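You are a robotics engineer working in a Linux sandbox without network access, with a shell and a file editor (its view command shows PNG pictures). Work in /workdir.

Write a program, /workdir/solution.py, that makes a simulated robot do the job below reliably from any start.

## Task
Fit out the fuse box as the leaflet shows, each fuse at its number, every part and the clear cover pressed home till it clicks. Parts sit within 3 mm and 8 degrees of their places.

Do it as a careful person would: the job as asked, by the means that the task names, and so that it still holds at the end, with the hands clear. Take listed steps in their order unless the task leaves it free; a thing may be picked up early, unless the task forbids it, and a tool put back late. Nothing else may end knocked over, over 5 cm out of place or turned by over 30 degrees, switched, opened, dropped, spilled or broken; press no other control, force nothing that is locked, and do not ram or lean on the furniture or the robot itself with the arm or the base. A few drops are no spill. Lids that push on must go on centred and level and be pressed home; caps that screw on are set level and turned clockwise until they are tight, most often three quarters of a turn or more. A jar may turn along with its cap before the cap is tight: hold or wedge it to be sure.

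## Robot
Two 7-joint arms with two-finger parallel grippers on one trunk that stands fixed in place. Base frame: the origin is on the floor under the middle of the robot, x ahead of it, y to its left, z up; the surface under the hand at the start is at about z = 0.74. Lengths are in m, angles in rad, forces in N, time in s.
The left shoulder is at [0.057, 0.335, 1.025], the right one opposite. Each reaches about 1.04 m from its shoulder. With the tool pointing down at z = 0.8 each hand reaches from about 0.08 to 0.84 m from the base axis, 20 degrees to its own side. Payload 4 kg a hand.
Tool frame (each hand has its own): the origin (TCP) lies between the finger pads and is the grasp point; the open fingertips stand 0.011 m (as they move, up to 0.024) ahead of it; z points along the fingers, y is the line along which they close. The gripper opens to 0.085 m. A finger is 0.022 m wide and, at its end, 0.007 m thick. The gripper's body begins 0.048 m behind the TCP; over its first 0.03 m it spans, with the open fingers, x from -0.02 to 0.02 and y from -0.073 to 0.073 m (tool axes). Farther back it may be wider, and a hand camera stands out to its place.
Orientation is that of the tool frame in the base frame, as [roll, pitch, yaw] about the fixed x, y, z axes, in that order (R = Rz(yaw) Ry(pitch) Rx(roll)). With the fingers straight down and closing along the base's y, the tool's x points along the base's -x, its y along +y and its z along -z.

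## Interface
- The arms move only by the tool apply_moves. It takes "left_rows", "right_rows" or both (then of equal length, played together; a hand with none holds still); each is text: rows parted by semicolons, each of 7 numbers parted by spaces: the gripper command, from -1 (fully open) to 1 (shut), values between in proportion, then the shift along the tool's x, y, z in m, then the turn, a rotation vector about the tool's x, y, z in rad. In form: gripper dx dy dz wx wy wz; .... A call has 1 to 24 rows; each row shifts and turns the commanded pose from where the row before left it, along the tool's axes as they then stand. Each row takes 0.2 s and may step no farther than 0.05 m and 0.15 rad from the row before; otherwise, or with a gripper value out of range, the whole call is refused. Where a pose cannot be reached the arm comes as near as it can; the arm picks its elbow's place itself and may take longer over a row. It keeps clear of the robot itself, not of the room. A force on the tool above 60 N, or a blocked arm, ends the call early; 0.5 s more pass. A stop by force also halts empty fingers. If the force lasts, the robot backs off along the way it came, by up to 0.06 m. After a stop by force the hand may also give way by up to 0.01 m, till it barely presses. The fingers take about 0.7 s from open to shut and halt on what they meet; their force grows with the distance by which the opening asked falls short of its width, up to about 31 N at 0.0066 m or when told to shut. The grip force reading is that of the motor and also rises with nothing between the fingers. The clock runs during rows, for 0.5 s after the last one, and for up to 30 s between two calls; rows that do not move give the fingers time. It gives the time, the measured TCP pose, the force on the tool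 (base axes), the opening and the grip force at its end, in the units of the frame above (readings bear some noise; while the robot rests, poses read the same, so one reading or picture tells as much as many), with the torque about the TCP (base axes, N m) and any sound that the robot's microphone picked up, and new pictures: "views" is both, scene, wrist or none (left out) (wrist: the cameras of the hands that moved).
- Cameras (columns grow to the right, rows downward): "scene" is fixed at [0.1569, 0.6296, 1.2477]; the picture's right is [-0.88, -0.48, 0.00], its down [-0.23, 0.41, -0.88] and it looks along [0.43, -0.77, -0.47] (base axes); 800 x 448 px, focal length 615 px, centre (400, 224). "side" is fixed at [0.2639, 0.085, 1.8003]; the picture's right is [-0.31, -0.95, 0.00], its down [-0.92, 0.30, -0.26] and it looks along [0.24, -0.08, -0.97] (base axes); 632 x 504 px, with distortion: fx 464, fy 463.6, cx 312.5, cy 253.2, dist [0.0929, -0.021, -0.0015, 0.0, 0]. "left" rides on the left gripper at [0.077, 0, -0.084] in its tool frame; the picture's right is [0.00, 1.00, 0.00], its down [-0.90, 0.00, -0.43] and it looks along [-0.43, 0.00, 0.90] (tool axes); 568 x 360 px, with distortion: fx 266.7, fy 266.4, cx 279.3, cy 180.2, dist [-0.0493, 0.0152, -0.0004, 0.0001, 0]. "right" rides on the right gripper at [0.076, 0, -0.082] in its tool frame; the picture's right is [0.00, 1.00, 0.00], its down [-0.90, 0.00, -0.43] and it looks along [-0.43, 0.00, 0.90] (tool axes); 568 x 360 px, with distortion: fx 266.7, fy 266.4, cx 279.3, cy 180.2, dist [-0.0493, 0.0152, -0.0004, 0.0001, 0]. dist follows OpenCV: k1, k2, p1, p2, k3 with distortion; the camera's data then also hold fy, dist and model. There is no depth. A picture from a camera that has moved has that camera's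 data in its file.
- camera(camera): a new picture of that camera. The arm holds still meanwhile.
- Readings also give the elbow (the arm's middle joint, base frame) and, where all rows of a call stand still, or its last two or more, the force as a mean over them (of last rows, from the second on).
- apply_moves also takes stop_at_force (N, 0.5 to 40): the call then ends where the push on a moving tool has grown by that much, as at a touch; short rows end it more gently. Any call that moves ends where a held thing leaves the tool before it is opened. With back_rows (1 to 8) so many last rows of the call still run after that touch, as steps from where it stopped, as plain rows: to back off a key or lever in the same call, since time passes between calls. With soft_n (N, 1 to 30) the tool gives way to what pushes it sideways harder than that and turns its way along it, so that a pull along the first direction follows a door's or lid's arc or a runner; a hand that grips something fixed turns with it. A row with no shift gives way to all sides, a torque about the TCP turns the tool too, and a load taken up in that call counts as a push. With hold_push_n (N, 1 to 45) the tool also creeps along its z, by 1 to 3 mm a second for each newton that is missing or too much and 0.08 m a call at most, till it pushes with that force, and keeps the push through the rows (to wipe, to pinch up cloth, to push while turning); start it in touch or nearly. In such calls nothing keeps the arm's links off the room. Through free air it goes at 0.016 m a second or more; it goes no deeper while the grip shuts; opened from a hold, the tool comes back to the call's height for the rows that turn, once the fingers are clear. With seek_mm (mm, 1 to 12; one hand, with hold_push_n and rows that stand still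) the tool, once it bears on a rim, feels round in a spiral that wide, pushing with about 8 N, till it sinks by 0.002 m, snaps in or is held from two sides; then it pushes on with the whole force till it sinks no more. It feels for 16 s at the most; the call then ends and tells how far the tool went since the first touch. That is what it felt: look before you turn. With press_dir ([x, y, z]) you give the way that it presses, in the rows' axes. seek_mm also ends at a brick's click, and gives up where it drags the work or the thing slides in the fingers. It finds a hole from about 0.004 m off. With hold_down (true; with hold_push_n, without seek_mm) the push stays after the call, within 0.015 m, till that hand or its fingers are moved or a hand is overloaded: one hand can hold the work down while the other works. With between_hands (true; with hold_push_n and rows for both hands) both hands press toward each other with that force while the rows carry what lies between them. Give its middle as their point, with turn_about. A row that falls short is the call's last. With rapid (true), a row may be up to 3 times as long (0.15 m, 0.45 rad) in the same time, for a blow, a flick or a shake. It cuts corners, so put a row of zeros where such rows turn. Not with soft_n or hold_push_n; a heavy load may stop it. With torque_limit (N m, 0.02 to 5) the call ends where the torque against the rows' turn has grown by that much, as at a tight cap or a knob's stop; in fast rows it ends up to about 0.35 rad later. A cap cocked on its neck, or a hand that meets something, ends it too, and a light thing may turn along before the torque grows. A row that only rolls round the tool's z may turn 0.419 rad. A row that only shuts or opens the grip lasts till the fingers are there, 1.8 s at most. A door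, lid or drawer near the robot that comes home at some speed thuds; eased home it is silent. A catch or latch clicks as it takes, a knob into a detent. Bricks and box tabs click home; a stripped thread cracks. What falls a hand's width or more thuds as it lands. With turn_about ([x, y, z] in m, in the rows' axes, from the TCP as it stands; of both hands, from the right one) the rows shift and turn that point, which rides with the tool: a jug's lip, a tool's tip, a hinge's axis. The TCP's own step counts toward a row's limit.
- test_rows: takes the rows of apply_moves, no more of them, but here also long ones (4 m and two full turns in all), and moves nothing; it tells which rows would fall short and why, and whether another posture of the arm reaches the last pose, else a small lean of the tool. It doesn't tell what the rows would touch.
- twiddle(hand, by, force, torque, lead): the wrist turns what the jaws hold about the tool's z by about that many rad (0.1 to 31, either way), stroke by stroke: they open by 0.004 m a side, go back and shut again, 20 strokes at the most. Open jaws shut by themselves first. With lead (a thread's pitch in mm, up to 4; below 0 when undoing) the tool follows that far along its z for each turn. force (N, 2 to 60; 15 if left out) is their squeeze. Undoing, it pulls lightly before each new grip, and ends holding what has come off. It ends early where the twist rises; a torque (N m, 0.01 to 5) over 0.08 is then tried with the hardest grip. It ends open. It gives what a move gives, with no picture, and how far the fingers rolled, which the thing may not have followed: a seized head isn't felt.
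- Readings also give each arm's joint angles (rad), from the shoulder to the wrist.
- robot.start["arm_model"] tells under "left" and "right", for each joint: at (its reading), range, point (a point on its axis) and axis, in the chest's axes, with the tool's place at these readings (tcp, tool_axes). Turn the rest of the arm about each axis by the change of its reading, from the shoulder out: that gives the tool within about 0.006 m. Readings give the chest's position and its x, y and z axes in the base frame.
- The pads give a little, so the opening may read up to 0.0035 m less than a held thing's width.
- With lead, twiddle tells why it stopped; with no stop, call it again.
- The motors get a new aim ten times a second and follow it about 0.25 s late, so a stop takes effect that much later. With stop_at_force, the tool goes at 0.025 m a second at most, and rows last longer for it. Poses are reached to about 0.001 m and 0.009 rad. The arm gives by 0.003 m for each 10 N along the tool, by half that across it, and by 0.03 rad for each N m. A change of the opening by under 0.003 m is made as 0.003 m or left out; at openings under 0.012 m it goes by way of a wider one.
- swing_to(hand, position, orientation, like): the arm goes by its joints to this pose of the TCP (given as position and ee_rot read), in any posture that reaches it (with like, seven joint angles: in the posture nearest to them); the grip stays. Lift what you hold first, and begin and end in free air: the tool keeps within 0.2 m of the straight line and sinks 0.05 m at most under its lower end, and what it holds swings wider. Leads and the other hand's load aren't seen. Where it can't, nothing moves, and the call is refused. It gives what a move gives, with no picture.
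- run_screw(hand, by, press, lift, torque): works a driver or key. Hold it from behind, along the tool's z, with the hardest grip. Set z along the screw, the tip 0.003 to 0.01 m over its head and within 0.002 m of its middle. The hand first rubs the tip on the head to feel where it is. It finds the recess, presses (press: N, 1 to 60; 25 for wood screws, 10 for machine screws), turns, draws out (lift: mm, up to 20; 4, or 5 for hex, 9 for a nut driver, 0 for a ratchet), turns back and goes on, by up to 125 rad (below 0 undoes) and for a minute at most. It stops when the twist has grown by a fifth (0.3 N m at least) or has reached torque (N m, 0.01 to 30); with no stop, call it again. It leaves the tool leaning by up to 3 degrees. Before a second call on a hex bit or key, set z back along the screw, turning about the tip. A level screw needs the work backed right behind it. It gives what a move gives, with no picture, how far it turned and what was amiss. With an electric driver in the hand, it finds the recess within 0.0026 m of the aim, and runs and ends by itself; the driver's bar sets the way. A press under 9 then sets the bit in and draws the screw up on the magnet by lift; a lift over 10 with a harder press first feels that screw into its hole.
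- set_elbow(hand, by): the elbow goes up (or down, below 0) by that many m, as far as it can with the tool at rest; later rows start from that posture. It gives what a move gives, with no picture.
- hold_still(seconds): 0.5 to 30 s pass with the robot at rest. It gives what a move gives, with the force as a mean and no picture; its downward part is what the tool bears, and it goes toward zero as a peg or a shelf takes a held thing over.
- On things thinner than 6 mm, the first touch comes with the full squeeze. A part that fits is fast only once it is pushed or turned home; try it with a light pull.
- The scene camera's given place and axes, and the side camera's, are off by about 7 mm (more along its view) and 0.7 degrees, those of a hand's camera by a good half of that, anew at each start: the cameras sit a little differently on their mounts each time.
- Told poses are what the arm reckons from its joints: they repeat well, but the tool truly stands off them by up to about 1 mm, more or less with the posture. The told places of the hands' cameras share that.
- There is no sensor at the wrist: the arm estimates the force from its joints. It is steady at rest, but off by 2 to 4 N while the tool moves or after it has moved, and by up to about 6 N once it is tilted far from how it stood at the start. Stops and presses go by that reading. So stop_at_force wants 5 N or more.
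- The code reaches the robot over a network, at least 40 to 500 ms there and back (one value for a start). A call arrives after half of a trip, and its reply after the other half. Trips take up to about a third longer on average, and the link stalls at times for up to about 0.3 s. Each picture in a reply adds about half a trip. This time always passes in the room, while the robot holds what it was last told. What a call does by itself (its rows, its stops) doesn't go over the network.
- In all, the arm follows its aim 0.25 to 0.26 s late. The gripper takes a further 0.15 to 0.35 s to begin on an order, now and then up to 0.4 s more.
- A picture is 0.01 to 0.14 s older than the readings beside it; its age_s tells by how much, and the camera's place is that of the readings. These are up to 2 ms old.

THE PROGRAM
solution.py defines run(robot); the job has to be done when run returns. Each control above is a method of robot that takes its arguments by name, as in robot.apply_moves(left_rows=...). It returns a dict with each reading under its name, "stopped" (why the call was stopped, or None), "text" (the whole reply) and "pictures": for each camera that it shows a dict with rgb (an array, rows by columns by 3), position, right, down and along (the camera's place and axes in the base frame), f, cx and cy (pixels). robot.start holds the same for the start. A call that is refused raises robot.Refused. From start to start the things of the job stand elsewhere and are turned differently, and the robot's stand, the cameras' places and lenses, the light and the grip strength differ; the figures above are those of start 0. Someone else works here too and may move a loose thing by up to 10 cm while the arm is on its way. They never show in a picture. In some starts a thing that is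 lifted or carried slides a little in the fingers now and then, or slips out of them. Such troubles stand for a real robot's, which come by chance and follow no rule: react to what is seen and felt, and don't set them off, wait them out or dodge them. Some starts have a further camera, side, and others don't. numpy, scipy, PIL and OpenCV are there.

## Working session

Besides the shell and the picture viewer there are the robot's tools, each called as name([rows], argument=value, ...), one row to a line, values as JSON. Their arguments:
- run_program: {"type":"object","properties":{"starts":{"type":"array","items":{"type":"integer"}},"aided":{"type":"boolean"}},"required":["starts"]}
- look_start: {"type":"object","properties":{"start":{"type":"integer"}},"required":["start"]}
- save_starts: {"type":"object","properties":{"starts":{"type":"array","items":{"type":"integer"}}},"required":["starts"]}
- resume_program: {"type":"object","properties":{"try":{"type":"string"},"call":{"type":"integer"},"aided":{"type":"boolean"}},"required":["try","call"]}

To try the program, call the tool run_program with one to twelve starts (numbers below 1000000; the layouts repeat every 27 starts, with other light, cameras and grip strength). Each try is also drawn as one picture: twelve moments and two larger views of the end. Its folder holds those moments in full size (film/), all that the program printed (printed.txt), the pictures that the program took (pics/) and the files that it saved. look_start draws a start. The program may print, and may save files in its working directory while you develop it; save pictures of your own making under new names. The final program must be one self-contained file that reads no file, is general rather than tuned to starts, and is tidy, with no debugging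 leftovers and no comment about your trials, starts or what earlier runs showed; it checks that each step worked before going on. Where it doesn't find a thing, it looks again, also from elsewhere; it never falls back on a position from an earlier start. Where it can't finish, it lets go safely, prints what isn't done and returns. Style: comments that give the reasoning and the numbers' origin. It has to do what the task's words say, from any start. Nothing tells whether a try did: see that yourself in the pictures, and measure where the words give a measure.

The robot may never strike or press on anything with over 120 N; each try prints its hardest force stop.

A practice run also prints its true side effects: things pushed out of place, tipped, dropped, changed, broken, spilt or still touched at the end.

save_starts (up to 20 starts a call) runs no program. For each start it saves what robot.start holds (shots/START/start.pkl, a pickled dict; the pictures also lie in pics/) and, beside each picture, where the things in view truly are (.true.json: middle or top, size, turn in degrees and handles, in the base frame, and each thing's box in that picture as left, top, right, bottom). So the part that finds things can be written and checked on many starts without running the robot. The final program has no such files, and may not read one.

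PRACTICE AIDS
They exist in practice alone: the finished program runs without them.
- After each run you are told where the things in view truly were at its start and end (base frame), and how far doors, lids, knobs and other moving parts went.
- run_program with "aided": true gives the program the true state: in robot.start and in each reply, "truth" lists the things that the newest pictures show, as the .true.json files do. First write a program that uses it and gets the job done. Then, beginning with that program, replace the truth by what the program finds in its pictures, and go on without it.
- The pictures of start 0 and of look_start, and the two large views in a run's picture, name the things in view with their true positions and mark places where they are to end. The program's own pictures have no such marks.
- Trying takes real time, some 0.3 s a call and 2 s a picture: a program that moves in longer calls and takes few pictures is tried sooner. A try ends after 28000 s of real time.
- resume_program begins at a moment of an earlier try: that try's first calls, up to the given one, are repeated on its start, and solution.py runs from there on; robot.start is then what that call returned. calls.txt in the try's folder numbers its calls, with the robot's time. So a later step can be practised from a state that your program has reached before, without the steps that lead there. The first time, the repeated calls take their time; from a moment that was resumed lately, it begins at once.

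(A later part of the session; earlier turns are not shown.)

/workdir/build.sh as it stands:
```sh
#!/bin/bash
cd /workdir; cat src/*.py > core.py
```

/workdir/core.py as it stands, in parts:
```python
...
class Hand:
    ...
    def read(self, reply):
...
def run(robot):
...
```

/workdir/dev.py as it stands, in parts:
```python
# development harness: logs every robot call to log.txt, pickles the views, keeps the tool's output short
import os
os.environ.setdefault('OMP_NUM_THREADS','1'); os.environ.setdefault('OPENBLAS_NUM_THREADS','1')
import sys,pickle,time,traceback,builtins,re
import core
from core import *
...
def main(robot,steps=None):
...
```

```bash
cd /workdir && cat src/h_work.py
```

```text
# ---------------------------------------------------------------- the job

DOWN = 2.5 * MM     # a part that is home reads within 1.7 mm of its height; one in its funnel, 3.5 mm higher
GONE = -4.5 * MM    # a part that has fallen over is at least 6 mm lower
ATTEMPTS = 10


class Fitter:
    """Does the job. Either hand fetches a part and lays it in front of the box with its pins to the
    left; the right hand picks it up from there and puts it in."""

    def __init__(self, robot):
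        self.left, self.right = self.hands = Hand(robot, "left"), Hand(robot, "right")
        self.bench = None
        self.last_seen = {}         # for each kind, where a search begins
        self.setbacks = 0           # how many attempts in a row have failed
        self.failed = []            # tool poses of the grips that did not bring their part away

    # ------------------------------------------------------------ getting about

    def obstacles(self, hand, but=None):
        other = self.right if hand is self.left else self.left
        unknown = Shape.spans(((150, 1200), (-900, 900), (700, 800)))     # nothing loose is 60 mm tall
        known = unknown if self.bench is None else self.bench.fixtures() + self.bench.clutter(but)
        return known + other.shape().moved(other.pose)

    def hands_for(self, point):
        """Both hands, the better one for this point first. The right one does all that it reaches with ease."""
        easy = np.linalg.norm((point - self.right.shoulder)[:2]) < 0.62
        return (self.right, self.left) if easy or point[1] < 0 else (self.left, self.right)

    def arrive(self, hand, goal, then=()):
        """Brings the hand to the goal, with the other one out of the way. Gives whether it could."""
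        if not hand.in_reach(np.array([goal, *then])).all():
            return False
        for other in self.hands:
            if other is not hand and not other.at(other.rest):
                other.park(self.obstacles(other))
        obstacles = self.obstacles(hand)
        return hand.shape().gaps(goal, obstacles)[0] > 2 * MM and hand.reach(goal, obstacles, then)

    def first_reached(self, hand, options):
        """Tries the options, each a goal and the poses after it, and again with the arm untwisted."""
        for _ in range(2):
            for number, (goal, *then) in enumerate(options):
                if self.arrive(hand, goal, then):
                    return number
            hand.park(self.obstacles(hand))
        return None

    def park(self):
        for hand in self.hands:
            hand.park(self.obstacles(hand))

    # ------------------------------------------------------------ looking

    def view_from(self, hand, goal):
        """A list with the picture from that tool pose, or an empty one. Shut fingers would hide its middle."""
        hand.asked = FULL_OPENING
        return [hand.look()] if self.arrive(hand, goal) else []

    def view_of(self, hand, target, distance, yaw, lean):
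        """The same for a target and a side (degrees, for the right hand; mirrored for the left)."""
        return self.view_from(hand, looking_at(target, distance, -hand.side * yaw * DEG, lean * DEG))

    def find_box(self):
        """Finds the box, and with it calibrates both cameras."""
        self.park()
        for x, y in grid((0.58, 0.43, 0.7), (-0.05, 0.15, -0.25)):
            views = self.view_of(self.right, np.array([x, y, TABLE]), 0.32, -180, -30)
            match, box = spot_box(*views) if views else (0, None)
            if match > 0.45:        # the box matches by 0.55 to 0.7, anything else by 0.35 at most
                break
        else:
            raise Setback("it is not to be found")
        rough = frame(np.r_[box[:2, 3], TABLE + BOX_HEIGHT], turn_of(box))
        for hand in (self.right, self.left):
            views = []
            for distance in (0.19, 0.24):
                for yaw, lean in ((-270, 20), (-270, -10), (-180, -25), (-180, -50), (-90, -45), (-90, -10), (0, -5)):
                    views += self.view_of(hand, place(rough, (0.035, -0.04, 0)), distance, yaw, lean)
                box = calibrate(hand, views, rough)
                if box is not None:
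                    break
                hand.park(self.obstacles(hand))
            else:
                raise Setback("too few pictures show it clearly")
            self.bench = self.bench or Bench(box)
            rough = frame(np.r_[box[:2, 3], TABLE + BOX_HEIGHT], turn_of(box))
            hand.bias = hand.bias + box[:3, 3] - self.bench.box[:3, 3]
            hand.read(hand.reply)

    def survey_view(self, spot, again=False):
        """A picture from 0.3 m above the spot, by the hand on that side; the second time from elsewhere."""
        hand = self.hands_for(np.r_[spot, TABLE])[0]
        sides = [(-180, -22), (-180, -40), (-90, -25)] if spot[0] > 0.5 else [(-90, -25), (0, -20), (-180, -10)]
        for yaw, lean in sides[again:]:
            views = self.view_of(hand, np.r_[spot, TABLE], 0.3, yaw, lean)
            if views:
                break
        return views

    def survey(self):
        """Finds the leaflet and the loose parts."""
        views = []
        for spot in ((0.58, 0.12), (0.75, 0.12), (0.75, 0.36), (0.58, 0.36), (0.4, 0.36), (0.4, 0.12), (0.4, -0.1), (0.4, -0.33),
                     (0.4, -0.56), (0.58, -0.56), (0.75, -0.56), (0.75, -0.33), (0.58, -0.33), (0.58, -0.1), (0.75, -0.1)):
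            views += self.survey_view(spot)
        if not self.bench.find_leaflet(views):
            for spot in grid([0.78], (-0.25, 0, 0.25)):
                views += self.survey_view(spot, again=True)
            self.bench.find_leaflet(views)
        self.bench.notice(views)

    def locate(self, kind):
        """A loose part of this kind whose pose can be relied on. If none is known, the whole table is
        searched twice, from different sides and beginning where one was last seen."""
        spots = grid((0.36, 0.48, 0.6, 0.74), np.arange(-0.6, 0.5, 0.2))
        last = self.last_seen.get(kind, self.right.rest[:3, 3])[:2]
        spots = [last, *spots[np.linalg.norm(spots - last, axis=1).argsort()]]

        def candidates():
            return [part for part in self.bench.loose if part.kind is kind
                    and not (part.needs_a_look and any(np.linalg.norm(part.middle - at) < 0.012 for at in refuted))]

        def remoteness(part):       # one that lies on the box has to come away first
            return np.linalg.norm(part.middle[:2] - last) - 0.3 * part.quality - (part.middle[2] > TABLE + 0.025)

        for again in (False, True):
            refuted = []
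            for number, spot in enumerate(spots):
                # A twin that is not accounted for may have fallen onto the box, so it is sought nearby first.
                count = 1 if again or number > 4 else self.bench.unseated.count(kind)
                while len(parts := sorted(candidates(), key=remoteness)[:count]) == count:
                    unsure = [part for part in parts if part.needs_a_look]
                    if not unsure:
                        return parts[0]
                    refuted.append(unsure[0].middle)
                    self.inspect(unsure[0])
                if number != 4 or kind is COVER or not self.grope(kind, last, np.inf if again else 0.06):
                    self.bench.notice(self.survey_view(spot, again), wanted=kind)
        return None

    def inspect(self, part):
        """Looks at the part closely from three sides."""
        middle, views = part.middle, []
        hand = self.hands_for(middle)[0]
        sides = [*grid(np.arange(-315, 1, 45), (10, -55)), (-180, -25), (-90, -25), (-180, -45), (-135, -40), (-225, -40)]
        goals = [looking_at(middle, 0.18, yaw * DEG, lean * DEG) for yaw, lean in sides]
        fixtures = self.bench.fixtures() + self.bench.clutter(part)
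        goals = [goal for goal in goals if not fixtures.hides(middle[None] + 2 * MM * Z, (goal @ CAMERA)[:3, 3])[0]]

        if part.kind is FLASHER:        # its blades show from that end and from the sides only
            goals = [goal for goal in goals if (goal @ CAMERA)[:3, 2] @ part.pose[:3, 2] > -0.25]

        def likeness(goal):
            # The first view is to face the pins, each further one to differ from those before.
            sight = (goal @ CAMERA)[:3, 2]
            alike = max((sight @ view.pose[:3, 2] for view in views), default=-sight @ part.pose[:3, 2])
            return alike + 0.03 * apart(goal, hand.pose)[1]

        while goals and len(views) < 3:
            views += self.view_from(hand, goals.pop(np.argmin([likeness(goal) for goal in goals])))
        self.bench.settle(part, views)

    # ------------------------------------------------------------ picking up and putting down

    def approach(self, hand, part, grips):
        """Brings the open hand before the first of the grips that it can reach, and looks at the part
        from there. Gives that grip, as the part now lies."""
        hand.asked = grips[0][1]
        number = self.first_reached(hand, [(tool @ BACK_OFF, tool) for tool, _ in grips])
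        if number is None:
            return None
        tool, opening = grips[number]
        self.failed.append(tool)        # till it has worked
        hand.move(tool @ BACK_OFF, opening=opening)
        view, before = hand.look(), part.pose
        self.last_seen[part.kind] = part.middle
        if not part.track(view, self.bench):
            part.doubt()
            raise Setback("it does not lie as was thought")
        tool = part.pose @ inverse(before) @ tool
        self.bench.notice([view], part)        # its neighbours may have been moved
        if hand.shape().gaps(tool, self.bench.clutter(part))[0] < -2 * MM:
            raise Setback("something has come in the way")
        part.doubt()        # from here on the fingers may shift it
        return tool

    def take(self, hand, part):
        """Shuts the fingers on the part, checks that they hold it, notes how it sits in them and lifts it."""
        kind = part.kind
        hand.move(opening=0)
        pose, level = (inverse(hand.pose) @ pose for pose in (part.pose, level_pose(part)))
        axis = np.abs(level[1, :3]).argmax()
        squaring = np.cross(level[:3, axis] * np.sign(level[1, axis]), Y)
        # The squeeze turns the part square to the pads, or some of the way: the opening tells how far,
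        # and whether a pad has passed over the pins.
        for shape, share in itertools.product((kind.shape, kind.body), (1, 0.75, 0.5, 0.25, 0)):
            turn = frame(pose[:3, 3], squaring * share) @ frame(-pose[:3, 3])
            spans = place(turn @ level, shape.corners())[:, 1]
            if -3.5 * MM < hand.opening - np.ptp(spans) < 2 * MM:
                break
        else:
            hand.move(opening=max(np.ptp(spans), hand.opening) + SIDE_ROOM)
            raise Setback("the fingers did not close on it as planned")
        hand.kind, hand.held = kind, shifted(turn @ pose, -Y * (spans.min() + spans.max()) / 2)
        hand.taken_at = hand.pose
        hand.draw_up(0.045)
        self.bench.loose.remove(part)
        self.failed.pop()

    def fetch(self, part):
        """Takes the part wherever it lies and lays it ready for the right hand."""
        obstacles, plans = self.bench.clutter(part) + self.bench.furniture(), []
        for hand in self.hands_for(part.middle):
            grips = fetching_grips(part, hand, obstacles, self.failed)
            plans += [(grips[0][0] + 1.5 * len(plans), hand, grips)] if grips else []
        for _, hand, grips in sorted(plans, key=lambda plan: plan[0]):
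            tool = self.approach(hand, part, [grip[1:] for grip in grips])
            if tool is not None:
                break
        else:
            part.doubt()
            raise Setback("no hand can get at it")
        over = shifted(tool, Z * 2 * MM)
        hand.move(over @ frame(-Z * min(0.025, part.kind.radius)))
        # Open fingers that straddle a rack meet nothing, and must not sink so far that they shut on it.
        lower, fixtures = frame(np.outer(np.arange(1, 6), -Z * MM)) @ tool, self.bench.fixtures()
        stopped = finger_shape(hand.opening).grown((-2 * MM, -2 * MM, 0)).gaps(lower, fixtures) < 0
        clear = finger_shape(hand.opening, 0).gaps(lower, self.bench.furniture()) > MM
        if not hand.touch_down(tool, over, farther=np.cumprod(stopped | clear).sum() * MM):
            raise Setback("the fingers met something on the way down")
        self.take(hand, part)
        self.lay_down(hand)

    def grope(self, kind, near, within):
        """Feels for a part that can't be seen against the box: the fingers shut over one free patch of it
        after another, nearest first. Lays down what they catch, and gives whether there was anything."""
        opening, bench = 0.065, self.bench
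        # They shut along the two lanes of the case, and across each socket.
        lanes = frame(grid((-27, 33), np.arange(55, -150, -24), [-8]) * MM)
        sockets = frame(np.array([socket for _, socket, _ in STEPS[:-1]]) * MM, Z * np.pi / 2)
        patches = bench.box @ np.r_[sockets, lanes]
        distances = np.linalg.norm(patches[:, :2, 3] - near, axis=1)
        for patch in patches[distances.argsort()][:(distances < within).sum()]:
            for lean, hand in itertools.product((0, -20 * DEG, 20 * DEG), self.hands_for(patch[:3, 3])):
                tool = patch @ pointing_down((0, 0, 0), 0, lean) @ frame(-Z * tip_reach(0))
                tool, hand.asked = shifted(tool, Z * (2.5 * MM + PAD_HALF_WIDTH * abs(np.sin(lean)))), opening
                if (finger_shape(opening, 0).gaps(tool, bench.furniture() + bench.clutter())[0] > 1.5 * MM
                        and self.arrive(hand, shifted(tool, Z * 0.045), [tool])):
                    break
            else:
                continue
            hand.move(opening=opening)
            if hand.move(tool, step=4 * MM, stop_at_force=6) or hand.pose[2, 3] < tool[2, 3] + 3 * MM:
                hand.move(opening=0)
                if hand.opening > NO_PART:      # how it is held isn't known, but it reaches little lower than the tips
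                    hand.kind, hand.held = kind, inverse(hand.pose) @ patch @ resting(kind, FLAT, -kind.pin_length)
                    hand.taken_at = hand.pose
                    hand.draw_up(0.045)
                    self.lay_down(hand)
                    return True
            hand.rise(tool[2, 3] + 0.045 - hand.pose[2, 3])
        return False

    def stages(self, kind):
        """(cost, pose) of the free places before the box where the right hand could pick up such a part."""
        hand = self.right
        # The wrist is most at ease where the hand points a little away from the robot, rather than straight left.
        x, y, heading = grid(np.arange(-0.21, -0.1, 0.02), np.arange(-0.24, 0.34, 0.03), (-15, -25, -5)).T
        height = (kind.height if kind is COVER else kind.thickness) / 2
        axes = self.bench.box @ frame(np.c_[x, y, np.full(len(x), height - BOX_HEIGHT)], np.outer(heading * DEG, Z))
        poses = axes @ ready_pose(kind, (0, 0, 0), np.eye(4))
        tools = poses @ seating_grip(kind)
        things = self.bench.clutter() + self.bench.furniture()
        shape = finger_shape(kind.width + 2 * SIDE_ROOM, kind.width) + HAND_BODY
        room = np.minimum(shape.gaps(tools, things, 0.02), kind.shape.gaps(poses, things, 0.045) - 0.025)
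        costs = (np.hypot(axes[:, 0, 3] - 0.42, axes[:, 1, 3] - 0.11) * 8 + np.abs(heading + 15) / 20
                 + (0.02 - room) * 100 + RANDOM.uniform(0, 0.3, len(x)))
        return [(costs[k], axes[k]) for k in costs.argsort() if room[k] > 3 * MM and hand.in_reach(tools[k], 0.04)]

    def lay_down(self, hand):
        """Lays the held part on a free place, and looks how it came to lie."""
        kind, shape, options = hand.kind, hand.shape(), []
        for (cost, stage), (effort, lean), turn in itertools.product(self.stages(kind)[:8], laying_leans(kind, hand.held),
                                                                     (0, -90, 90, 180)):
            tool = pointing_down((0, 0, 0), 0, lean)
            pose = tool @ hand.held
            tool = stage @ frame(turn=Z * turn * DEG) @ inverse(frame(pose[:3, 3]) @ level_axes(pose)) @ tool
            bearing = finger_shape(hand.opening) + kind.shape.moved(hand.held)
            low = bearing.moved(tool).corners()[:, 2].min()
            if kind is FLASHER and cant(kind, pose) < 10 * DEG:
                low = min(finger_shape(hand.opening).moved(tool).corners()[:, 2].min(), stage[2, 3] - kind.width / 2)
            tool = shifted(tool, Z * (self.bench.table - low))
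            options.append((cost + effort + 5 * (turn != 0), tool))
        things = self.bench.clutter() + self.bench.furniture()
        tools = [tool for _, tool in sorted(options, key=lambda option: option[0])
                 if hand.in_reach(tool) and shape.gaps(tool, things)[0] > 8 * MM][:24] + [hand.taken_at]
        number = self.first_reached(hand, [(shifted(tool, Z * 0.03), tool) for tool in tools])
        if number is None:
            raise Setback("there is no place to put it down")
        hand.move(shifted(tools[number], Z * 6 * MM))
        hand.touch_down(tools[number])
        self.last_seen[kind] = (hand.pose @ hand.held)[:3, 3]
        hand.let_go(0.055)
        self.bench.notice([hand.look()])

    def pick(self, part):
        """Takes the part in the seating grip. Gives False, and leaves it, where it doesn't lie ready for that."""
        hand, kind = self.right, part.kind
        if not part.lies_free:
            return False
        axes = level_axes(part.pose)
        axes = axes @ HALF_TURN if kind is COVER and axes[1, 1] < 0 else axes
        tool, opening = ready_pose(kind, part.middle, axes) @ seating_grip(kind), kind.width + 2 * SIDE_ROOM
        things = self.bench.clutter(part) + self.bench.furniture()
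        room = (finger_shape(opening, kind.width) + HAND_BODY).gaps([tool, tool @ BACK_OFF], things).min()
        if kind is not COVER and not -50 * DEG < turn_of(axes)[2] < 10 * DEG or room < 2 * MM or not hand.in_reach(tool, 0.02):
            return False
        tool = self.approach(hand, part, [(tool, opening)])
        if tool is None:
            return False
        hand.move(shifted(tool, Z * 6 * MM))
        if kind is COVER:
            hand.move(tool)
        elif not hand.touch_down(tool):
            raise Setback("the fingers met something on the way down")
        self.take(hand, part)
        if kind is not COVER:       # the fingertips' corners and the part's side were both on the table
            corner = place(hand.taken_at, (-PAD_HALF_WIDTH, 0, tip_reach(kind.width)))
            pose = hand.taken_at @ hand.held
            hand.held = inverse(hand.taken_at) @ shifted(pose, Z * (corner[2] + kind.thickness / 2 - pose[2, 3]))
        return True

    # ------------------------------------------------------------ putting in

    def way_in(self, home):
        """The tool's pose for the held part at home. Of the two ways round, the one with the camera
        to the right and toward the robot is taken, unless the hand has no room there."""
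        hand, kind = self.right, self.right.kind
        # The fingers count as thicker, so that they can't straddle a neighbour: they would pull it out.
        shape = finger_shape(kind.width, kind.width - 10 * MM) + HAND_BODY.grown(4 * MM)
        tools = sorted(np.array([home, home @ HALF_TURN]) @ inverse(hand.held), key=lambda tool: tool[:2, 0].sum())
        tips = place(home, -Z * (kind.height / 2 + kind.pin_length))
        # At the end of its reach the hand leans up to a fifth less, and the part goes in tilted by as much.
        for tool, share in itertools.product(tools, (0, 0.1, 0.2)):
            tool = frame(tips, tipping(tool, -Z) * share) @ shifted(tool, -tips)
            if hand.in_reach(tool, 3 * MM) and shape.gaps(tool, self.obstacles(hand))[0] > -3 * MM:
                return tool
        raise Setback("the hand has no room at the socket")

    def insert(self, step, tool):
        """Pushes the held part into its socket till it clicks, or as far as the grip allows."""
        hand, kind, home = self.right, step.kind, step.home
        travel = 22 * MM if kind is COVER else kind.pin_length
        # The part is turned upright before the box, where there is room.
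        over = shifted(tool, Z * (travel + 0.03))
        before = shifted(over, X * (self.bench.box[0, 3] - 0.11 - home[0, 3]))
        hand.clicked = False
        if self.first_reached(hand, [(before, over, tool)]) is None:
            raise Setback("the arm cannot reach the socket")
        if kind in FUSES.values() and has_shifted(hand.look(), kind, hand.pose @ hand.held):
            raise Setback("it has shifted in the fingers")
        if not self.arrive(hand, over, [tool]):
            raise Setback("the arm cannot reach the socket")

        def wiggle(force, turn=0):
            middle = frame(home[:3, 3], Z * turn * DEG) @ shifted(hand.pose, -home[:3, 3])
            swing = np.minimum(2 * MM, kind.size / 6)      # a thin part would twist in the fingers
            hand.push(force, *[shifted(middle, swing * way) for way in compass(12)], middle)

        def height():
            return hand.pose[2, 3] - tool[2, 3]

        # The sockets' funnels catch pins that come 1.3 mm off, so places that far round the middle are tried too.
        for number, aside in enumerate([0 * X, *1.5 * MM * compass(3, RANDOM.uniform(0, 2 * np.pi))]):
            aim = shifted(tool, aside - 0.5 * MM * X + Z * (travel + 3.5 * MM))
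            if not hand.move(aim, step=0.01, stop_at_force=10) and height() > travel + 6 * MM:
                step.blocked = True
                hand.rise(0.02)
                hand.move(before)
                raise Setback("something lies on the socket")
            hand.move(aim)      # a second, short move takes up what friction left of the first
            hand.push(7, steer=0)
            hand.push(kind.force)
            for turn in (0, 4, 4, -12, -4) if kind is FLASHER else (0,):      # its blades' direction is known least well
                if not hand.clicked:
                    wiggle(kind.force, turn)
            if not hand.clicked and height() < 0.75 * travel:
                wiggle(1.4 * kind.force)
            # Pins that stand beside the slot let the hand sink too, as the part keels over in the fingers.
            astray = np.linalg.norm((hand.pose - tool)[:2, 3]) > 3 * MM
            if hand.clicked or number > 0 and height() < DOWN and not astray:
                return
            hand.rise(travel + 0.01 - height())
            if astray:
                break
        hand.move(over, before)
        raise Setback("it does not go in")

    def press(self, step):
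        """Presses on the part's top with the shut fingertips, harder if it hasn't clicked or isn't down.
        Gives how much higher than at home the top was felt."""
        hand, top, tools = self.right, place(step.home, Z * step.kind.height / 2), []
        yaws = sorted((90, -90), key=lambda yaw: apart(pointing_down(top, yaw * DEG), hand.pose)[1])
        for lean, yaw in grid((0, 12, 24), yaws):       # for far sockets the hand leans toward the robot
            tool = frame(turn=-Y * lean * DEG) @ pointing_down((0, 0, 0), turn_of(self.bench.box)[2] + yaw * DEG)
            edges = place(tool, grid([0], (-TIP_THICKNESS, TIP_THICKNESS), [tip_reach(0)]))
            tools.append(shifted(tool, top - edges[edges[:, 2] < edges[:, 2].min() + MM].mean(0)))
        tools = [tool for tool in tools if hand.in_reach(tool, 5 * MM)]
        hand.asked = 0
        number = self.first_reached(hand, [(shifted(tool, Z * 0.025), tool) for tool in tools])
        if number is None:
            raise Setback("the arm cannot reach it to press it")
        for force in (16, 30, 30):
            hand.move(shifted(tools[number], Z * 6 * MM))
            hand.push(force)
            excess = hand.pose[2, 3] - tools[number][2, 3]
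            hand.rise(0.045 - min(excess, 0))
            if hand.clicked and excess < DOWN or excess < GONE:
                break
        return excess

    def take_back(self, kind, tool, held):
        """Takes hold of the part again as it was held, and draws it out of its socket."""
        hand = self.right
        hand.asked = kind.width + 2 * 4 * MM
        hand.move(*sweep(hand.pose, shifted(tool, Z * 0.04)))
        hand.move(tool, step=4 * MM, stop_at_force=7)
        hand.move(opening=0)
        if abs(hand.opening - kind.width) < 3 * MM:
            hand.kind, hand.held = kind, held
            hand.draw_up(0.05)
        else:
            hand.let_go(0.05)

    def put_in(self, step):
        """Brings the step's part to its socket and leaves it there."""
        hand, kind = self.right, step.kind
        for _ in range(4):
            part = self.locate(kind)
            if part is None:
                step.attempts += ATTEMPTS
                raise Setback("it is not to be found")
            if self.pick(part):
                break
            self.fetch(part)
        else:
            raise Setback("it will not lie ready")
        tool, held = self.way_in(step.home), hand.held
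        try:
            self.insert(step, tool)
        except Setback as setback:
            # A part that has slipped right over its socket may stand in it, and need only the press.
            if setback.lost and np.linalg.norm((setback.lost[1] - step.home[:3, 3])[:2]) < 8 * MM:
                step.grip = tool, held
            raise
        step.grip = tool, held
        hand.let_go(kind.height)

    def seat(self, step):
        """One attempt at getting the step's part home."""
        if step.blocked:
            step.blocked = False
            self.grope(step.kind, step.home[:2, 3], 0.045)
        if step.grip is None:
            self.put_in(step)
        excess = self.press(step)
        (tool, held), step.grip = step.grip, None
        if not (self.right.clicked and GONE < excess < DOWN):
            if excess > GONE:
                self.take_back(step.kind, shifted(tool, Z * excess), held)
            raise Setback("it did not click home", (step.kind, step.home[:3, 3]))
        self.bench.tick(step)
        self.failed = []

    def recheck(self):
        """Wherever a catch was heard to let go, presses the parts round that place and feels if they are home."""
        for hand in self.hands:
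            while hand.pops and COVER in self.bench.unseated:
                for step in self.bench.seated:
                    self.right.clicked = True
                    if np.linalg.norm((hand.pops[0] - step.home[:3, 3])[:2]) < 0.04 and not GONE < self.press(step) < DOWN:
                        step.done = False
                        raise Setback(f"the {step.kind.name} has come out", (step.kind, step.home[:3, 3]))
                hand.pops.pop(0)

    # ------------------------------------------------------------ the whole job

    def attempt(self, name, action, *arguments):
        """Gives whether the action went through. It begins with the hands empty and clear of the work."""
        try:
            for hand in self.hands:
                if hand.pose[2, 3] < 0.83:
                    (hand.draw_up if hand.kind else hand.rise)(0.04)
                if hand.kind:
                    self.lay_down(hand)
            if self.setbacks > 1:       # from another posture, what failed twice may work
                self.park()
            self.recheck()
            action(*arguments)
            self.setbacks = 0
        except Setback as setback:
            print(f"{name}: {setback}")
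            self.setbacks += 1
            self.last_seen.update([setback.lost] if setback.lost else [])
        return self.setbacks == 0

    def persist(self, name, action):
        return any(self.attempt(name, action) for _ in range(ATTEMPTS))

    def next_step(self, allowed):
        """The first step that is open and has attempts left. The cover stays off while a fuse is missing."""
        fuses_in = not set(FUSES.values()) & set(self.bench.unseated)
        return next((step for step in self.bench.steps if not step.done and step.attempts < allowed
                     and (fuses_in or step.kind is not COVER)), None)

    def fit_out(self):
        for allowed in (ATTEMPTS, 2 * ATTEMPTS):     # a part that was hemmed in or hidden may lie free later
            while step := self.next_step(allowed):
                step.attempts += 1
                self.attempt(step.kind.name, self.seat, step)


def run(robot):
    fitter = Fitter(robot)
    if fitter.persist("fuse box", fitter.find_box) and fitter.persist("survey", fitter.survey):
        fitter.fit_out()
        names = ", ".join(kind.name for kind in fitter.bench.unseated)
        print(f"Not fitted: {names}." if names else "All parts are fitted and have clicked home.")
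    else:
        print("Nothing is fitted: the fuse box and its parts could not be made out.")
    fitter.persist("parking", fitter.park)
```

```bash
cd /workdir && cat > inline.py <<'EOF'
# builds a one-file practice version: the program plus the logging harness
src=open('core.py').read(); dev=open('dev.py').read()
open('solution.py','w').write("import os\nos.environ.setdefault('OMP_NUM_THREADS','1'); os.environ.setdefault('OPENBLAS_NUM_THREADS','1')\nimport sys,types\nSRC="+repr(src)+"\ncore=types.ModuleType('core'); sys.modules['core']=core; exec(compile(SRC,'core.py','exec'),core.__dict__)\n"+dev+"\ndef run(robot): main(robot)\n")
EOF
./build.sh && python inline.py && python -c "import solution; print('ok')" && cp -r src old/src_039
```

```text
ok
```

```bash
cd /workdir && cat src/a_base.py src/b_hand.py
```

```text
import functools
import itertools
import re

import cv2
import numpy as np
from scipy.ndimage import map_coordinates
from scipy.spatial.transform import Rotation

MM = 0.001
DEG = np.pi / 180
X, Y, Z = np.eye(3)


# ---------------------------------------------------------------- geometry

def frame(at=(0, 0, 0), turn=(0, 0, 0)):
    """A 4 x 4 pose from a place and a rotation vector, or many poses from many of them."""
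    at, turn = np.broadcast_arrays(np.array(at, float), np.array(turn, float))
    pose = np.tile(np.eye(4), (*at.shape[:-1], 1, 1))
    pose[..., :3, :3] = Rotation.from_rotvec(turn.reshape(-1, 3).copy()).as_matrix().reshape(*at.shape, 3)
    pose[..., :3, 3] = at
    return pose


def inverse(pose):
    return np.linalg.inv(pose)


def place(pose, points):
    return np.asarray(points) @ pose[:3, :3].T + pose[:3, 3]


def turn_of(pose):
    return Rotation.from_matrix(pose[:3, :3]).as_rotvec()


def shifted(pose, by):
    return frame(by) @ pose


def nudged(pose, step):
    """The pose after a small step in its own axes: three shifts in mm, three turns in mrad."""
    return pose @ frame(step[..., :3] * MM, step[..., 3:] * MM)


def apart(a, b):
    """Distance and angle between two poses."""
    return np.linalg.norm(a[:3, 3] - b[:3, 3]), np.linalg.norm(turn_of(inverse(a) @ b))


def between(a, b, share):
    pose = a @ frame(turn=turn_of(inverse(a) @ b) * share)
    pose[:3, 3] = a[:3, 3] + (b[:3, 3] - a[:3, 3]) * share
    return pose


def unit(vectors):
    return vectors / np.maximum(np.linalg.norm(vectors, axis=-1, keepdims=True), 1e-12)


def grid(*axes):
    """All combinations of the values, one to a row."""
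    return np.array(list(itertools.product(*axes)), float)


def compass(count, first=0.0):
    """So many level directions, evenly all round."""
    angles = first + np.arange(count) * 2 * np.pi / count
    return np.c_[np.cos(angles), np.sin(angles), np.zeros(count)]


class Shape:
    """A set of cuboids: the poses of their middles and their half sizes."""

    def __init__(self, poses=(), halves=()):
        self.poses, self.halves = np.reshape(poses, (-1, 4, 4)), np.reshape(halves, (-1, 3))

    @classmethod
    def spans(cls, *cuboids):
        """From the ranges of x, y and z of each cuboid, in mm."""
        low, high = np.moveaxis(np.sort(cuboids) * MM, -1, 0)
        return cls(frame((low + high) / 2), (high - low) / 2)

    def __add__(self, other):
        return Shape(np.r_[self.poses, other.poses], np.r_[self.halves, other.halves])

    def moved(self, pose):
        """The shape at this pose, or its copies at these poses."""
        poses = np.reshape(pose, (-1, 1, 4, 4))
        return type(self)(poses @ self.poses, np.tile(self.halves, (len(poses), 1)))

    def grown(self, by):
        return type(self)(self.poses, self.halves + by)

    def corners(self):
        local = grid(*[(-1, 1)] * 3) * self.halves[:, None]
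        return (local @ self.poses[:, :3, :3].transpose(0, 2, 1) + self.poses[:, None, :3, 3]).reshape(-1, 3)

    def near(self, point, reach):
        """Those cuboids that come within about that reach of the point."""
        local = ((point - self.poses[:, None, :3, 3]) @ self.poses[:, :3, :3])[:, 0]
        keep = (np.abs(local) < self.halves + reach).all(1)
        return Shape(self.poses[keep], self.halves[keep])

    def depths(self, eye, rays):
        """How far along each ray from the eye each cuboid begins (infinite where the ray misses it)."""
        turns = self.poses[:, :3, :3].transpose(0, 2, 1)
        start = np.float32(turns @ (eye - self.poses[:, :3, 3])[..., None])
        ways = (np.float32(turns).reshape(-1, 3) @ np.float32(rays).T).reshape(len(turns), 3, len(rays))
        enter, leave = self.crossings(start, ways + np.float32(1e-12), np.float32(self.halves[..., None]))
        return np.where((enter < leave) & (leave > 0), enter, np.inf)

    @staticmethod
    def crossings(start, ways, halves):
        middle, half = -start / ways, np.abs(halves / ways)
        return (middle - half).max(1), (middle + half).min(1)

    def hides(self, points, eye):
        """Whether the shape stands between the eye and each point."""
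        return (self.depths(eye, points - eye) < 1).any(0)

    def gaps(self, poses, other, far=0.03):
        """For each pose of this shape its gap to the other, up to far; below 0 where they overlap.
        It is the widest gap along the 15 axes that can part two cuboids."""
        own = self.moved(poses)
        reach, other_reach = ((np.abs(s.poses[:, :3, :3]) @ s.halves[..., None])[..., 0] for s in (own, other))
        offsets = other.poses[:, :3, 3] - own.poses[:, None, :3, 3]
        i, j = np.nonzero((np.abs(offsets) < reach[:, None] + other_reach + far).all(-1))
        back = own.poses[i, :3, :3].transpose(0, 2, 1)
        turn, t = back @ other.poses[j, :3, :3], back @ offsets[i, j][..., None]
        a, b, size = own.halves[i][:, :, None], other.halves[j][:, None], np.abs(turn)
        p, q = [1, 2, 0], [2, 0, 1]
        faces = np.abs(t) - a - (size * b).sum(2, keepdims=True)
        other_faces = np.abs((t * turn).sum(1, keepdims=True)) - b - (size * a).sum(1, keepdims=True)
        edges = (np.abs(t[:, q] * turn[:, p] - t[:, p] * turn[:, q]) - a[:, p] * size[:, q] - a[:, q] * size[:, p]
                 - b[..., p] * size[..., q] - b[..., q] * size[..., p])
        edges = np.where(size < 0.999, edges / np.sqrt(np.maximum(1 - turn ** 2, 1e-6)), -np.inf)
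        gaps = np.full(len(own.poses) // len(self.poses), far)
        np.minimum.at(gaps, i // len(self.poses), np.maximum(np.maximum(faces, other_faces), edges).max((1, 2)))
        return gaps


class Can(Shape):
    """Cylinders round the z axes of the cuboids. Only rays tell them from cuboids."""

    @staticmethod
    def crossings(start, ways, halves):
        enter, leave = Shape.crossings(start[:, 2:], ways[:, 2:], halves[:, 2:])
        speed = (ways[:, :2] ** 2).sum(1)
        middle = -(start[:, :2] * ways[:, :2]).sum(1) / speed
        half = np.sqrt(np.maximum(middle ** 2 - ((start[:, :2] ** 2).sum(1) - halves[:, 0] ** 2) / speed, 0))
        return np.maximum(enter, middle - half), np.minimum(leave, middle + half)


class Mirror(Can):
    """Shiny cylinders, of which only those places count that throw a ray back upward."""

    def depths(self, eye, rays):
        depths = super().depths(eye, rays)
        cans, hits = np.nonzero(np.isfinite(depths))
        ways, axes = rays[hits], self.poses[cans, :3, 2]
        spots = eye + ways * depths[cans, hits, None] - self.poses[cans, :3, 3]
        normals = unit(spots - axes * (spots * axes).sum(1, keepdims=True))
        downward = ways[:, 2] < 2 * normals[:, 2] * (ways * normals).sum(1)
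        depths[cans[downward], hits[downward]] = np.inf
        return depths


# ---------------------------------------------------------------- the robot

FULL_OPENING = 0.085
ROW_SHIFT, ROW_TURN = 0.048, 0.148      # just inside the limits of one row
WRIST_TO_TCP, ARM_REACH = 0.3095, (0.30, 0.722)      # from the arm model; the reach is shoulder to wrist
CAMERA = frame((0.0765, 0, -0.083), -Y * 25.5 * DEG)     # in the tool frame; its z is the line of sight
PAD_HALF_WIDTH, TIP_THICKNESS = 0.011, 0.007
SAG = 65 * DEG      # left to itself, the arm may swing its elbow down; at some 110 degrees it meets the table
NO_PART = 2 * MM        # no part is this thin, wherever it is held
# Pressing down, the arm gives by 0.6 mm for each newton, and also yields away from its shoulder by
# 0.27 of that. A push that is steered as much toward the shoulder puts no side load on the part.
GIVE, STEER = 0.6 * MM, 0.27


def pointing_down(at, yaw=0.0, lean=0.0):
    """A tool pose. Yaw 0 has the camera on the robot's side; a lean above 0 tips the hand toward
    its camera, so that the camera sinks."""
    return frame(at, Z * yaw) @ frame(turn=Y * (np.pi - lean))


def looking_at(target, distance, yaw, lean):
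    """The tool pose whose camera has the target in the middle of its picture."""
    tool = pointing_down((0, 0, 0), yaw, lean)
    return shifted(tool, target - place(tool @ CAMERA, Z * distance))


def tip_reach(opening):
    """How far the fingertips stand ahead of the TCP. Each finger rides on a 57.5 mm link, which
    gives the 11 mm (open) and 24 mm (shut) of the data sheet."""
    return np.sqrt(0.0575 ** 2 - (opening / 2 - 0.0056) ** 2) - 0.033


def finger_shape(opening, narrowest=None):
    """The room that the fingers take between two openings, measured in pictures from the other hand."""
    narrowest = opening if narrowest is None else narrowest
    inner, outer, tip = narrowest / 2 / MM, opening / 2 / MM, tip_reach(narrowest) / MM
    links = [(11, 0, 7.5, -38, 0), (8, 7, 13, -38, -5), (14, 0, 14, -55, -28), (18, 0, 34, -65, -40)]
    return Shape.spans(*[((-x, x), (side * (inner + y0), side * (outer + y1)), (tip + z0, tip + z1))
                         for x, y0, y1, z0, z1 in links for side in (-1, 1)],
                       *[((-20, 20), (side * inner, side * 75), (-95, tip - 62)) for side in (-1, 1)])


PALM = Shape.spans(((-20, 20), (-42, 42), (-100, -48)))
HAND_BODY = PALM + Shape.spans(((-38, 38), (-38, 38), (-310, -98)),     # wrist
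                               ((-57, -30), (-18, 18), (-120, -79)),    # plug
                               ((38, 82), (-46, 46), (-163, -138)),     # the arm's own sensor head
                               ((61, 99), (-20, 20), (-117, -83)))      # camera


def tipping(pose, way):
    """The least turn that brings the tool to point this way."""
    axis = np.cross(pose[:3, 2], way)
    return unit(axis) * np.arctan2(np.linalg.norm(axis), pose[:3, 2] @ way)


def raised(pose, height, upright):
    """The pose lifted to that height, if it is lower, and if asked tipped to point straight down."""
    middle = pose[:3, 3]
    return frame(np.maximum(middle, (-9, -9, height)), tipping(pose, -Z) * upright) @ shifted(pose, -middle)


def sweep(a, b, long_way=False):
    """Poses a row apart from a to b: the TCP goes straight while the tool tips over and rolls."""
    tip = tipping(a, b[:3, 2])
    roll = turn_of(inverse(frame(turn=tip) @ a) @ b)[2]
    roll -= long_way * np.copysign(2 * np.pi, roll)
    count = int(max(np.hypot(roll, np.linalg.norm(tip)) / ROW_TURN, apart(a, b)[0] / ROW_SHIFT) * 1.01 + 0.999)
    shares = np.arange(1, count + 1)[:, None] / count
    poses = frame(turn=tip * shares) @ a @ frame(turn=Z * roll * shares)
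    poses[:, :3, 3] = a[:3, 3] + (b[:3, 3] - a[:3, 3]) * shares
    return list(poses)


class Arm:
    """An arm's joints. They may take many postures for one pose of the tool, and which one they end
    in depends on the way there, so each way is played through beforehand."""

    EASY = np.array([-0.43, 0.3, 0, 1.7, 0, 1.14, 0])       # turned outward, elbow up, tool down, all stops far

    def __init__(self, model, chest):
        self.readings, self.points = np.array(model["at"]), np.add(model["point"], chest)
        self.axes, (self.low, self.high) = unit(np.array(model["axis"])), np.transpose(model["range"])
        self.tool = frame(np.add(model["tcp"], chest), turn_of(np.transpose(model["tool_axes"])))

    def posed(self, joints):
        """The tool's pose, its Jacobian, and how far the elbow has swung off the top of its circle."""
        turns = frame(self.points, self.axes * (joints - self.readings)[:, None]) @ frame(-self.points)
        links = np.array(list(itertools.accumulate(turns, np.matmul)))
        axes, points = ((links[:, :3, :3] @ vectors[..., None])[..., 0] for vectors in (self.axes, self.points))
        tool, points = links[-1] @ self.tool, points + links[:, :3, 3]
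        shoulder, elbow, wrist = points[1::2]
        sag = np.arccos(np.clip(np.dot(*unit(np.cross(wrist - shoulder, [elbow - shoulder, Z]))), -1, 1))
        return tool, np.c_[np.cross(axes, tool[:3, 3] - points), axes].T, sag

    def after(self, joints, path, most_sag=SAG):
        """The joints at the path's end, if they move as little as they can, like the robot's.
        None where they fall behind or the elbow sinks too low."""
        for goal in path:
            for _ in range(3):
                tool, jacobian, sag = self.posed(joints)
                miss, free = np.r_[goal[:3, 3] - tool[:3, 3], turn_of(goal @ inverse(tool))], np.ones(7, bool)
                for _ in range(2):      # a joint at its stop leaves the work to the others
                    usable = jacobian * free
                    aim = joints + usable.T @ np.linalg.solve(usable @ usable.T + 0.02 ** 2 * np.eye(6), miss)
                    free &= (self.low < aim) & (aim < self.high)
                joints = np.clip(aim, self.low, self.high)
            if np.linalg.norm(miss) > 0.02 or sag > most_sag:
                return None
        return joints

    def strain(self, joints, *paths):
        """How near to their stops (some 3 rad away) the joints end on each of these paths in turn."""
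        total = 0
        for path in paths:
            joints = self.after(joints, path)
            if joints is None:
                return np.inf
            total += (((joints - self.EASY) / 3) ** 4).sum()
        return total


class Setback(Exception):
    """A step did not work out and has to start over. Where a part was lost, its kind and place are given."""

    def __init__(self, message, lost=None):
        super().__init__(message)
        self.lost = lost


class Hand:
    """One arm with its gripper and camera."""

    def __init__(self, robot, name):
        self.robot, self.name = robot, name
        self.side = 1 if name == "left" else -1
        self.shoulder = np.array([0.057, 0.335 * self.side, 1.025])
        self.arm = Arm(robot.start["arm_model"][name], robot.start["chest position"])
        self.rest = self.arm.posed(Arm.EASY)[0]     # clear of the other arm's work
        self.bias = np.zeros(3)         # by how much this arm's reckoning differs from the right one's
        self.mount = np.zeros(6)        # the camera's true pose against its told one
        self.asked = FULL_OPENING
        self.kind, self.held = None, None       # what it holds, and the pose of that in the tool frame
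        self.taken_at = None            # the tool's pose when it took hold of that
        self.clicked = False            # a catch was heard to take, and not heard to let go since
        self.pops = []                  # where it was when a catch was heard to let go
        self.lead = np.zeros(3)         # how far a push has left the commanded pose ahead of the true one
        self.read(robot.start)

    def read(self, reply):
        self.reply = reply
        self.pose = frame(reply[self.name + "_position"] - self.bias,
                          Rotation.from_euler("xyz", reply[self.name + "_ee_rot"]).as_rotvec())
        self.opening, self.joints = reply[self.name + "_gripper_width"], np.array(reply[self.name + "_joint angles"])
        for sound in re.findall(r"snap|pop", " ".join(re.findall(r"heard:.*", reply["text"]))):
            self.clicked = sound == "snap"
            self.pops += [self.pose[:3, 3]] * (sound == "pop")

    def order(self, control, **arguments):
        """Calls one of the robot's controls, and sees whether the hand still holds what it held."""
        try:
            self.read(getattr(self.robot, control)(**arguments))
        except self.robot.Refused as refusal:
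            raise Setback(f"the {self.name} arm refused: {refusal}") from refusal
        if self.kind and (self.opening < NO_PART or "left the tool" in str(self.reply["stopped"])):
            lost, self.kind, self.held = (self.kind, (self.pose @ self.held)[:3, 3]), None, None
            raise Setback("it slipped out of the fingers", lost)

    def shape(self):
        if self.kind:
            return finger_shape(self.opening) + HAND_BODY + self.kind.shape.moved(self.held)
        return finger_shape(max(self.opening, self.asked), min(self.opening, self.asked)) + HAND_BODY

    def in_reach(self, poses, margin=0.0):
        span = np.linalg.norm(poses[..., :3, 3] - poses[..., :3, 2] * WRIST_TO_TCP - self.shoulder, axis=-1)
        return (ARM_REACH[0] + margin < span) & (span < ARM_REACH[1] - margin)

    def rows(self, poses):
        """The rows that lead from the measured pose through these poses."""
        grip = np.clip(1 - 2 * self.asked / FULL_OPENING, -1, 1)
        steps = inverse(np.array([self.pose, *poses[:-1]])) @ poses
        return [" ".join(f"{value:.6f}" for value in (grip, *step[:3, 3], *turn_of(step))) for step in steps]

    def move(self, *goals, opening=None, step=ROW_SHIFT, **options):
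        """Goes through the goals in straight lines. Gives False where a touch that was asked for ended it."""
        self.asked = self.asked if opening is None else min(opening, FULL_OPENING)
        poses = [self.pose]
        for goal in goals or [self.pose]:
            last = poses[-1]
            count = int(max(np.divide(apart(last, goal), (step, ROW_TURN)))) + 1
            poses += [between(last, goal, (k + 1) / count) for k in range(count)]
        rows = self.rows(poses[1:])
        for first in range(0, len(rows), 24):
            self.order("apply_moves", **{self.name + "_rows": "; ".join(rows[first:first + 24])}, **options)
            if self.reply["stopped"]:
                self.lead = np.zeros(3)
                if not options:
                    raise Setback(f"the {self.name} arm stopped: {self.reply['stopped']}")
                return False
        return True

    def rise(self, by):
        """Goes straight up. After a push, the commanded pose first comes back to the true one."""
        eased, self.lead = shifted(self.pose, -self.lead), np.zeros(3)
        self.move(eased, shifted(eased, Z * by))

    def let_go(self, rise):
        self.kind = self.held = None
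        self.move(opening=self.opening + 2 * 4 * MM)
        self.rise(rise)

    def draw_up(self, by):
        """Lifts what it holds. A part that is wedged in is rocked and pulled, as hard as the grip bears."""
        bottom = self.pose[2, 3]
        if not self.move(shifted(self.pose, Z * 0.012), stop_at_force=14):
            for force in (20, 28, 35):
                rocking = [self.pose @ frame(X * MM * aside) for aside in (3, 6, 3, -3, -6, -3) * 2]
                self.move(*rocking, self.pose, hold_push_n=force, press_dir=self.pose[2, :3].tolist())
                if self.pose[2, 3] > bottom + 0.012:
                    break
            else:
                self.let_go(by)
                raise Setback("it is wedged in")
        self.rise(max(0, bottom + by - self.pose[2, 3]))

    def touch_down(self, tool, *on_the_way, farther=5 * MM):
        """Sinks to the pose and a little farther, till the fingertips or what they hold meet something:
        a touch gives the height more exactly than the arm's reckoning does. Gives whether it got that low."""
        for _ in range(3):      # friction in the joints may pass for a touch
            self.move(*on_the_way, shifted(tool, -Z * farther), step=2 * MM, stop_at_force=6)
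            if self.pose[2, 3] < tool[2, 3] + 2 * MM:
                break
        return self.pose[2, 3] < tool[2, 3] + 3.5 * MM

    def push(self, force, *goals, steer=STEER):
        """Presses down with this force, on the spot or along the goals."""
        way = unit(-Z + steer * unit((self.shoulder - self.pose[:3, 3]) * (1, 1, 0)))
        self.lead = way * force * GIVE
        self.move(*(goals or [self.pose] * 6), step=2.5 * MM, hold_push_n=force,
                  press_dir=(way @ self.pose[:3, :3]).tolist())

    def can_follow(self, path):
        """Asks the robot whether its joints allow the path."""
        picks = np.unique(np.linspace(0, len(path) - 1, 24).round().astype(int))
        rows = "; ".join(self.rows([path[k] for k in picks]))
        return "every row is in reach" in self.robot.test_rows(**{self.name + "_rows": rows})["text"]

    def paths(self, goal, obstacles):
        """Ways to the goal that clear the obstacles, each as low as it can be. The tool may roll either way
        round, and may stand upright in between, which leads the wrist back out of a backward bend."""
        shape = self.shape()
        # The arm lags and cuts corners, so it gets 20 mm of room wherever its ends have as much.
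        room = shape.gaps([self.pose, goal], obstacles, 0.021).min() - MM
        leaning = max(self.pose[2, 2], goal[2, 2]) > -np.cos(35 * DEG)
        for upright, long_way in itertools.product({False, leaning}, (False, True)):
            for height in (0, 0.84, 0.88, 0.93, 1.0)[int(upright):]:
                up, over = (raised(pose, height, upright) for pose in (self.pose, goal))
                path = sweep(self.pose, up) + sweep(up, over, long_way) + sweep(over, goal) or [goal]
                if shape.gaps(path, obstacles, 0.021).min() >= room:
                    yield path
                    break

    def reach(self, goal, obstacles, then=()):
        """Takes the easiest clear path that the joints allow, with the poses that are to follow it.
        Gives whether the hand arrived."""
        if not self.in_reach(np.array([goal, *then])).all():
            return False
        if self.arm.posed(self.joints)[2] > SAG:
            self.untwist()
        plans = [(self.arm.strain(self.joints, path, then) + len(path) / 50, path)
                 for path in self.paths(goal, obstacles)]
        for cost, path in sorted(plans, key=lambda plan: plan[0]):
            if cost < np.inf and self.can_follow([*path, *then]):
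                # The robot may move its joints otherwise than foreseen, so the rest is played through anew.
                while path and self.arm.after(self.joints, path, SAG + 15 * DEG) is not None:
                    self.move(*path[:16])
                    path = path[16:]
                return self.at(goal)
        return False

    def at(self, goal):
        distance, angle = apart(self.pose, goal)
        return distance < 0.012 and angle < 0.06

    def untwist(self):
        """Swings to its resting place in the easy posture, from a height that clears all on the table.
        The robot refuses swings that stray far from the straight line, so it goes in stages."""
        if not self.at(self.rest):
            self.move(shifted(self.pose, (-0.05, 0, max(0, 1.0 - self.pose[2, 3]))))
        stages = int(np.abs(self.joints - Arm.EASY).max() / 1.2) + 1
        for joints in np.linspace(self.joints, Arm.EASY, stages + 1)[1:]:
            tool = self.arm.posed(joints)[0]
            self.order("swing_to", hand=self.name, position=tool[:3, 3].tolist(), like=joints.tolist(),
                       orientation=Rotation.from_matrix(tool[:3, :3]).as_euler("xyz").tolist())

    def park(self, obstacles):
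        """Goes to its resting place, and untwists the arm where that has wound itself up."""
        there = self.at(self.rest) or self.reach(self.rest, obstacles)
        if not there or np.abs(self.joints - Arm.EASY).max() > 0.5:
            self.untwist()

    def look(self):
        return View(self.robot.camera(camera=self.name)["pictures"][self.name], self)
```

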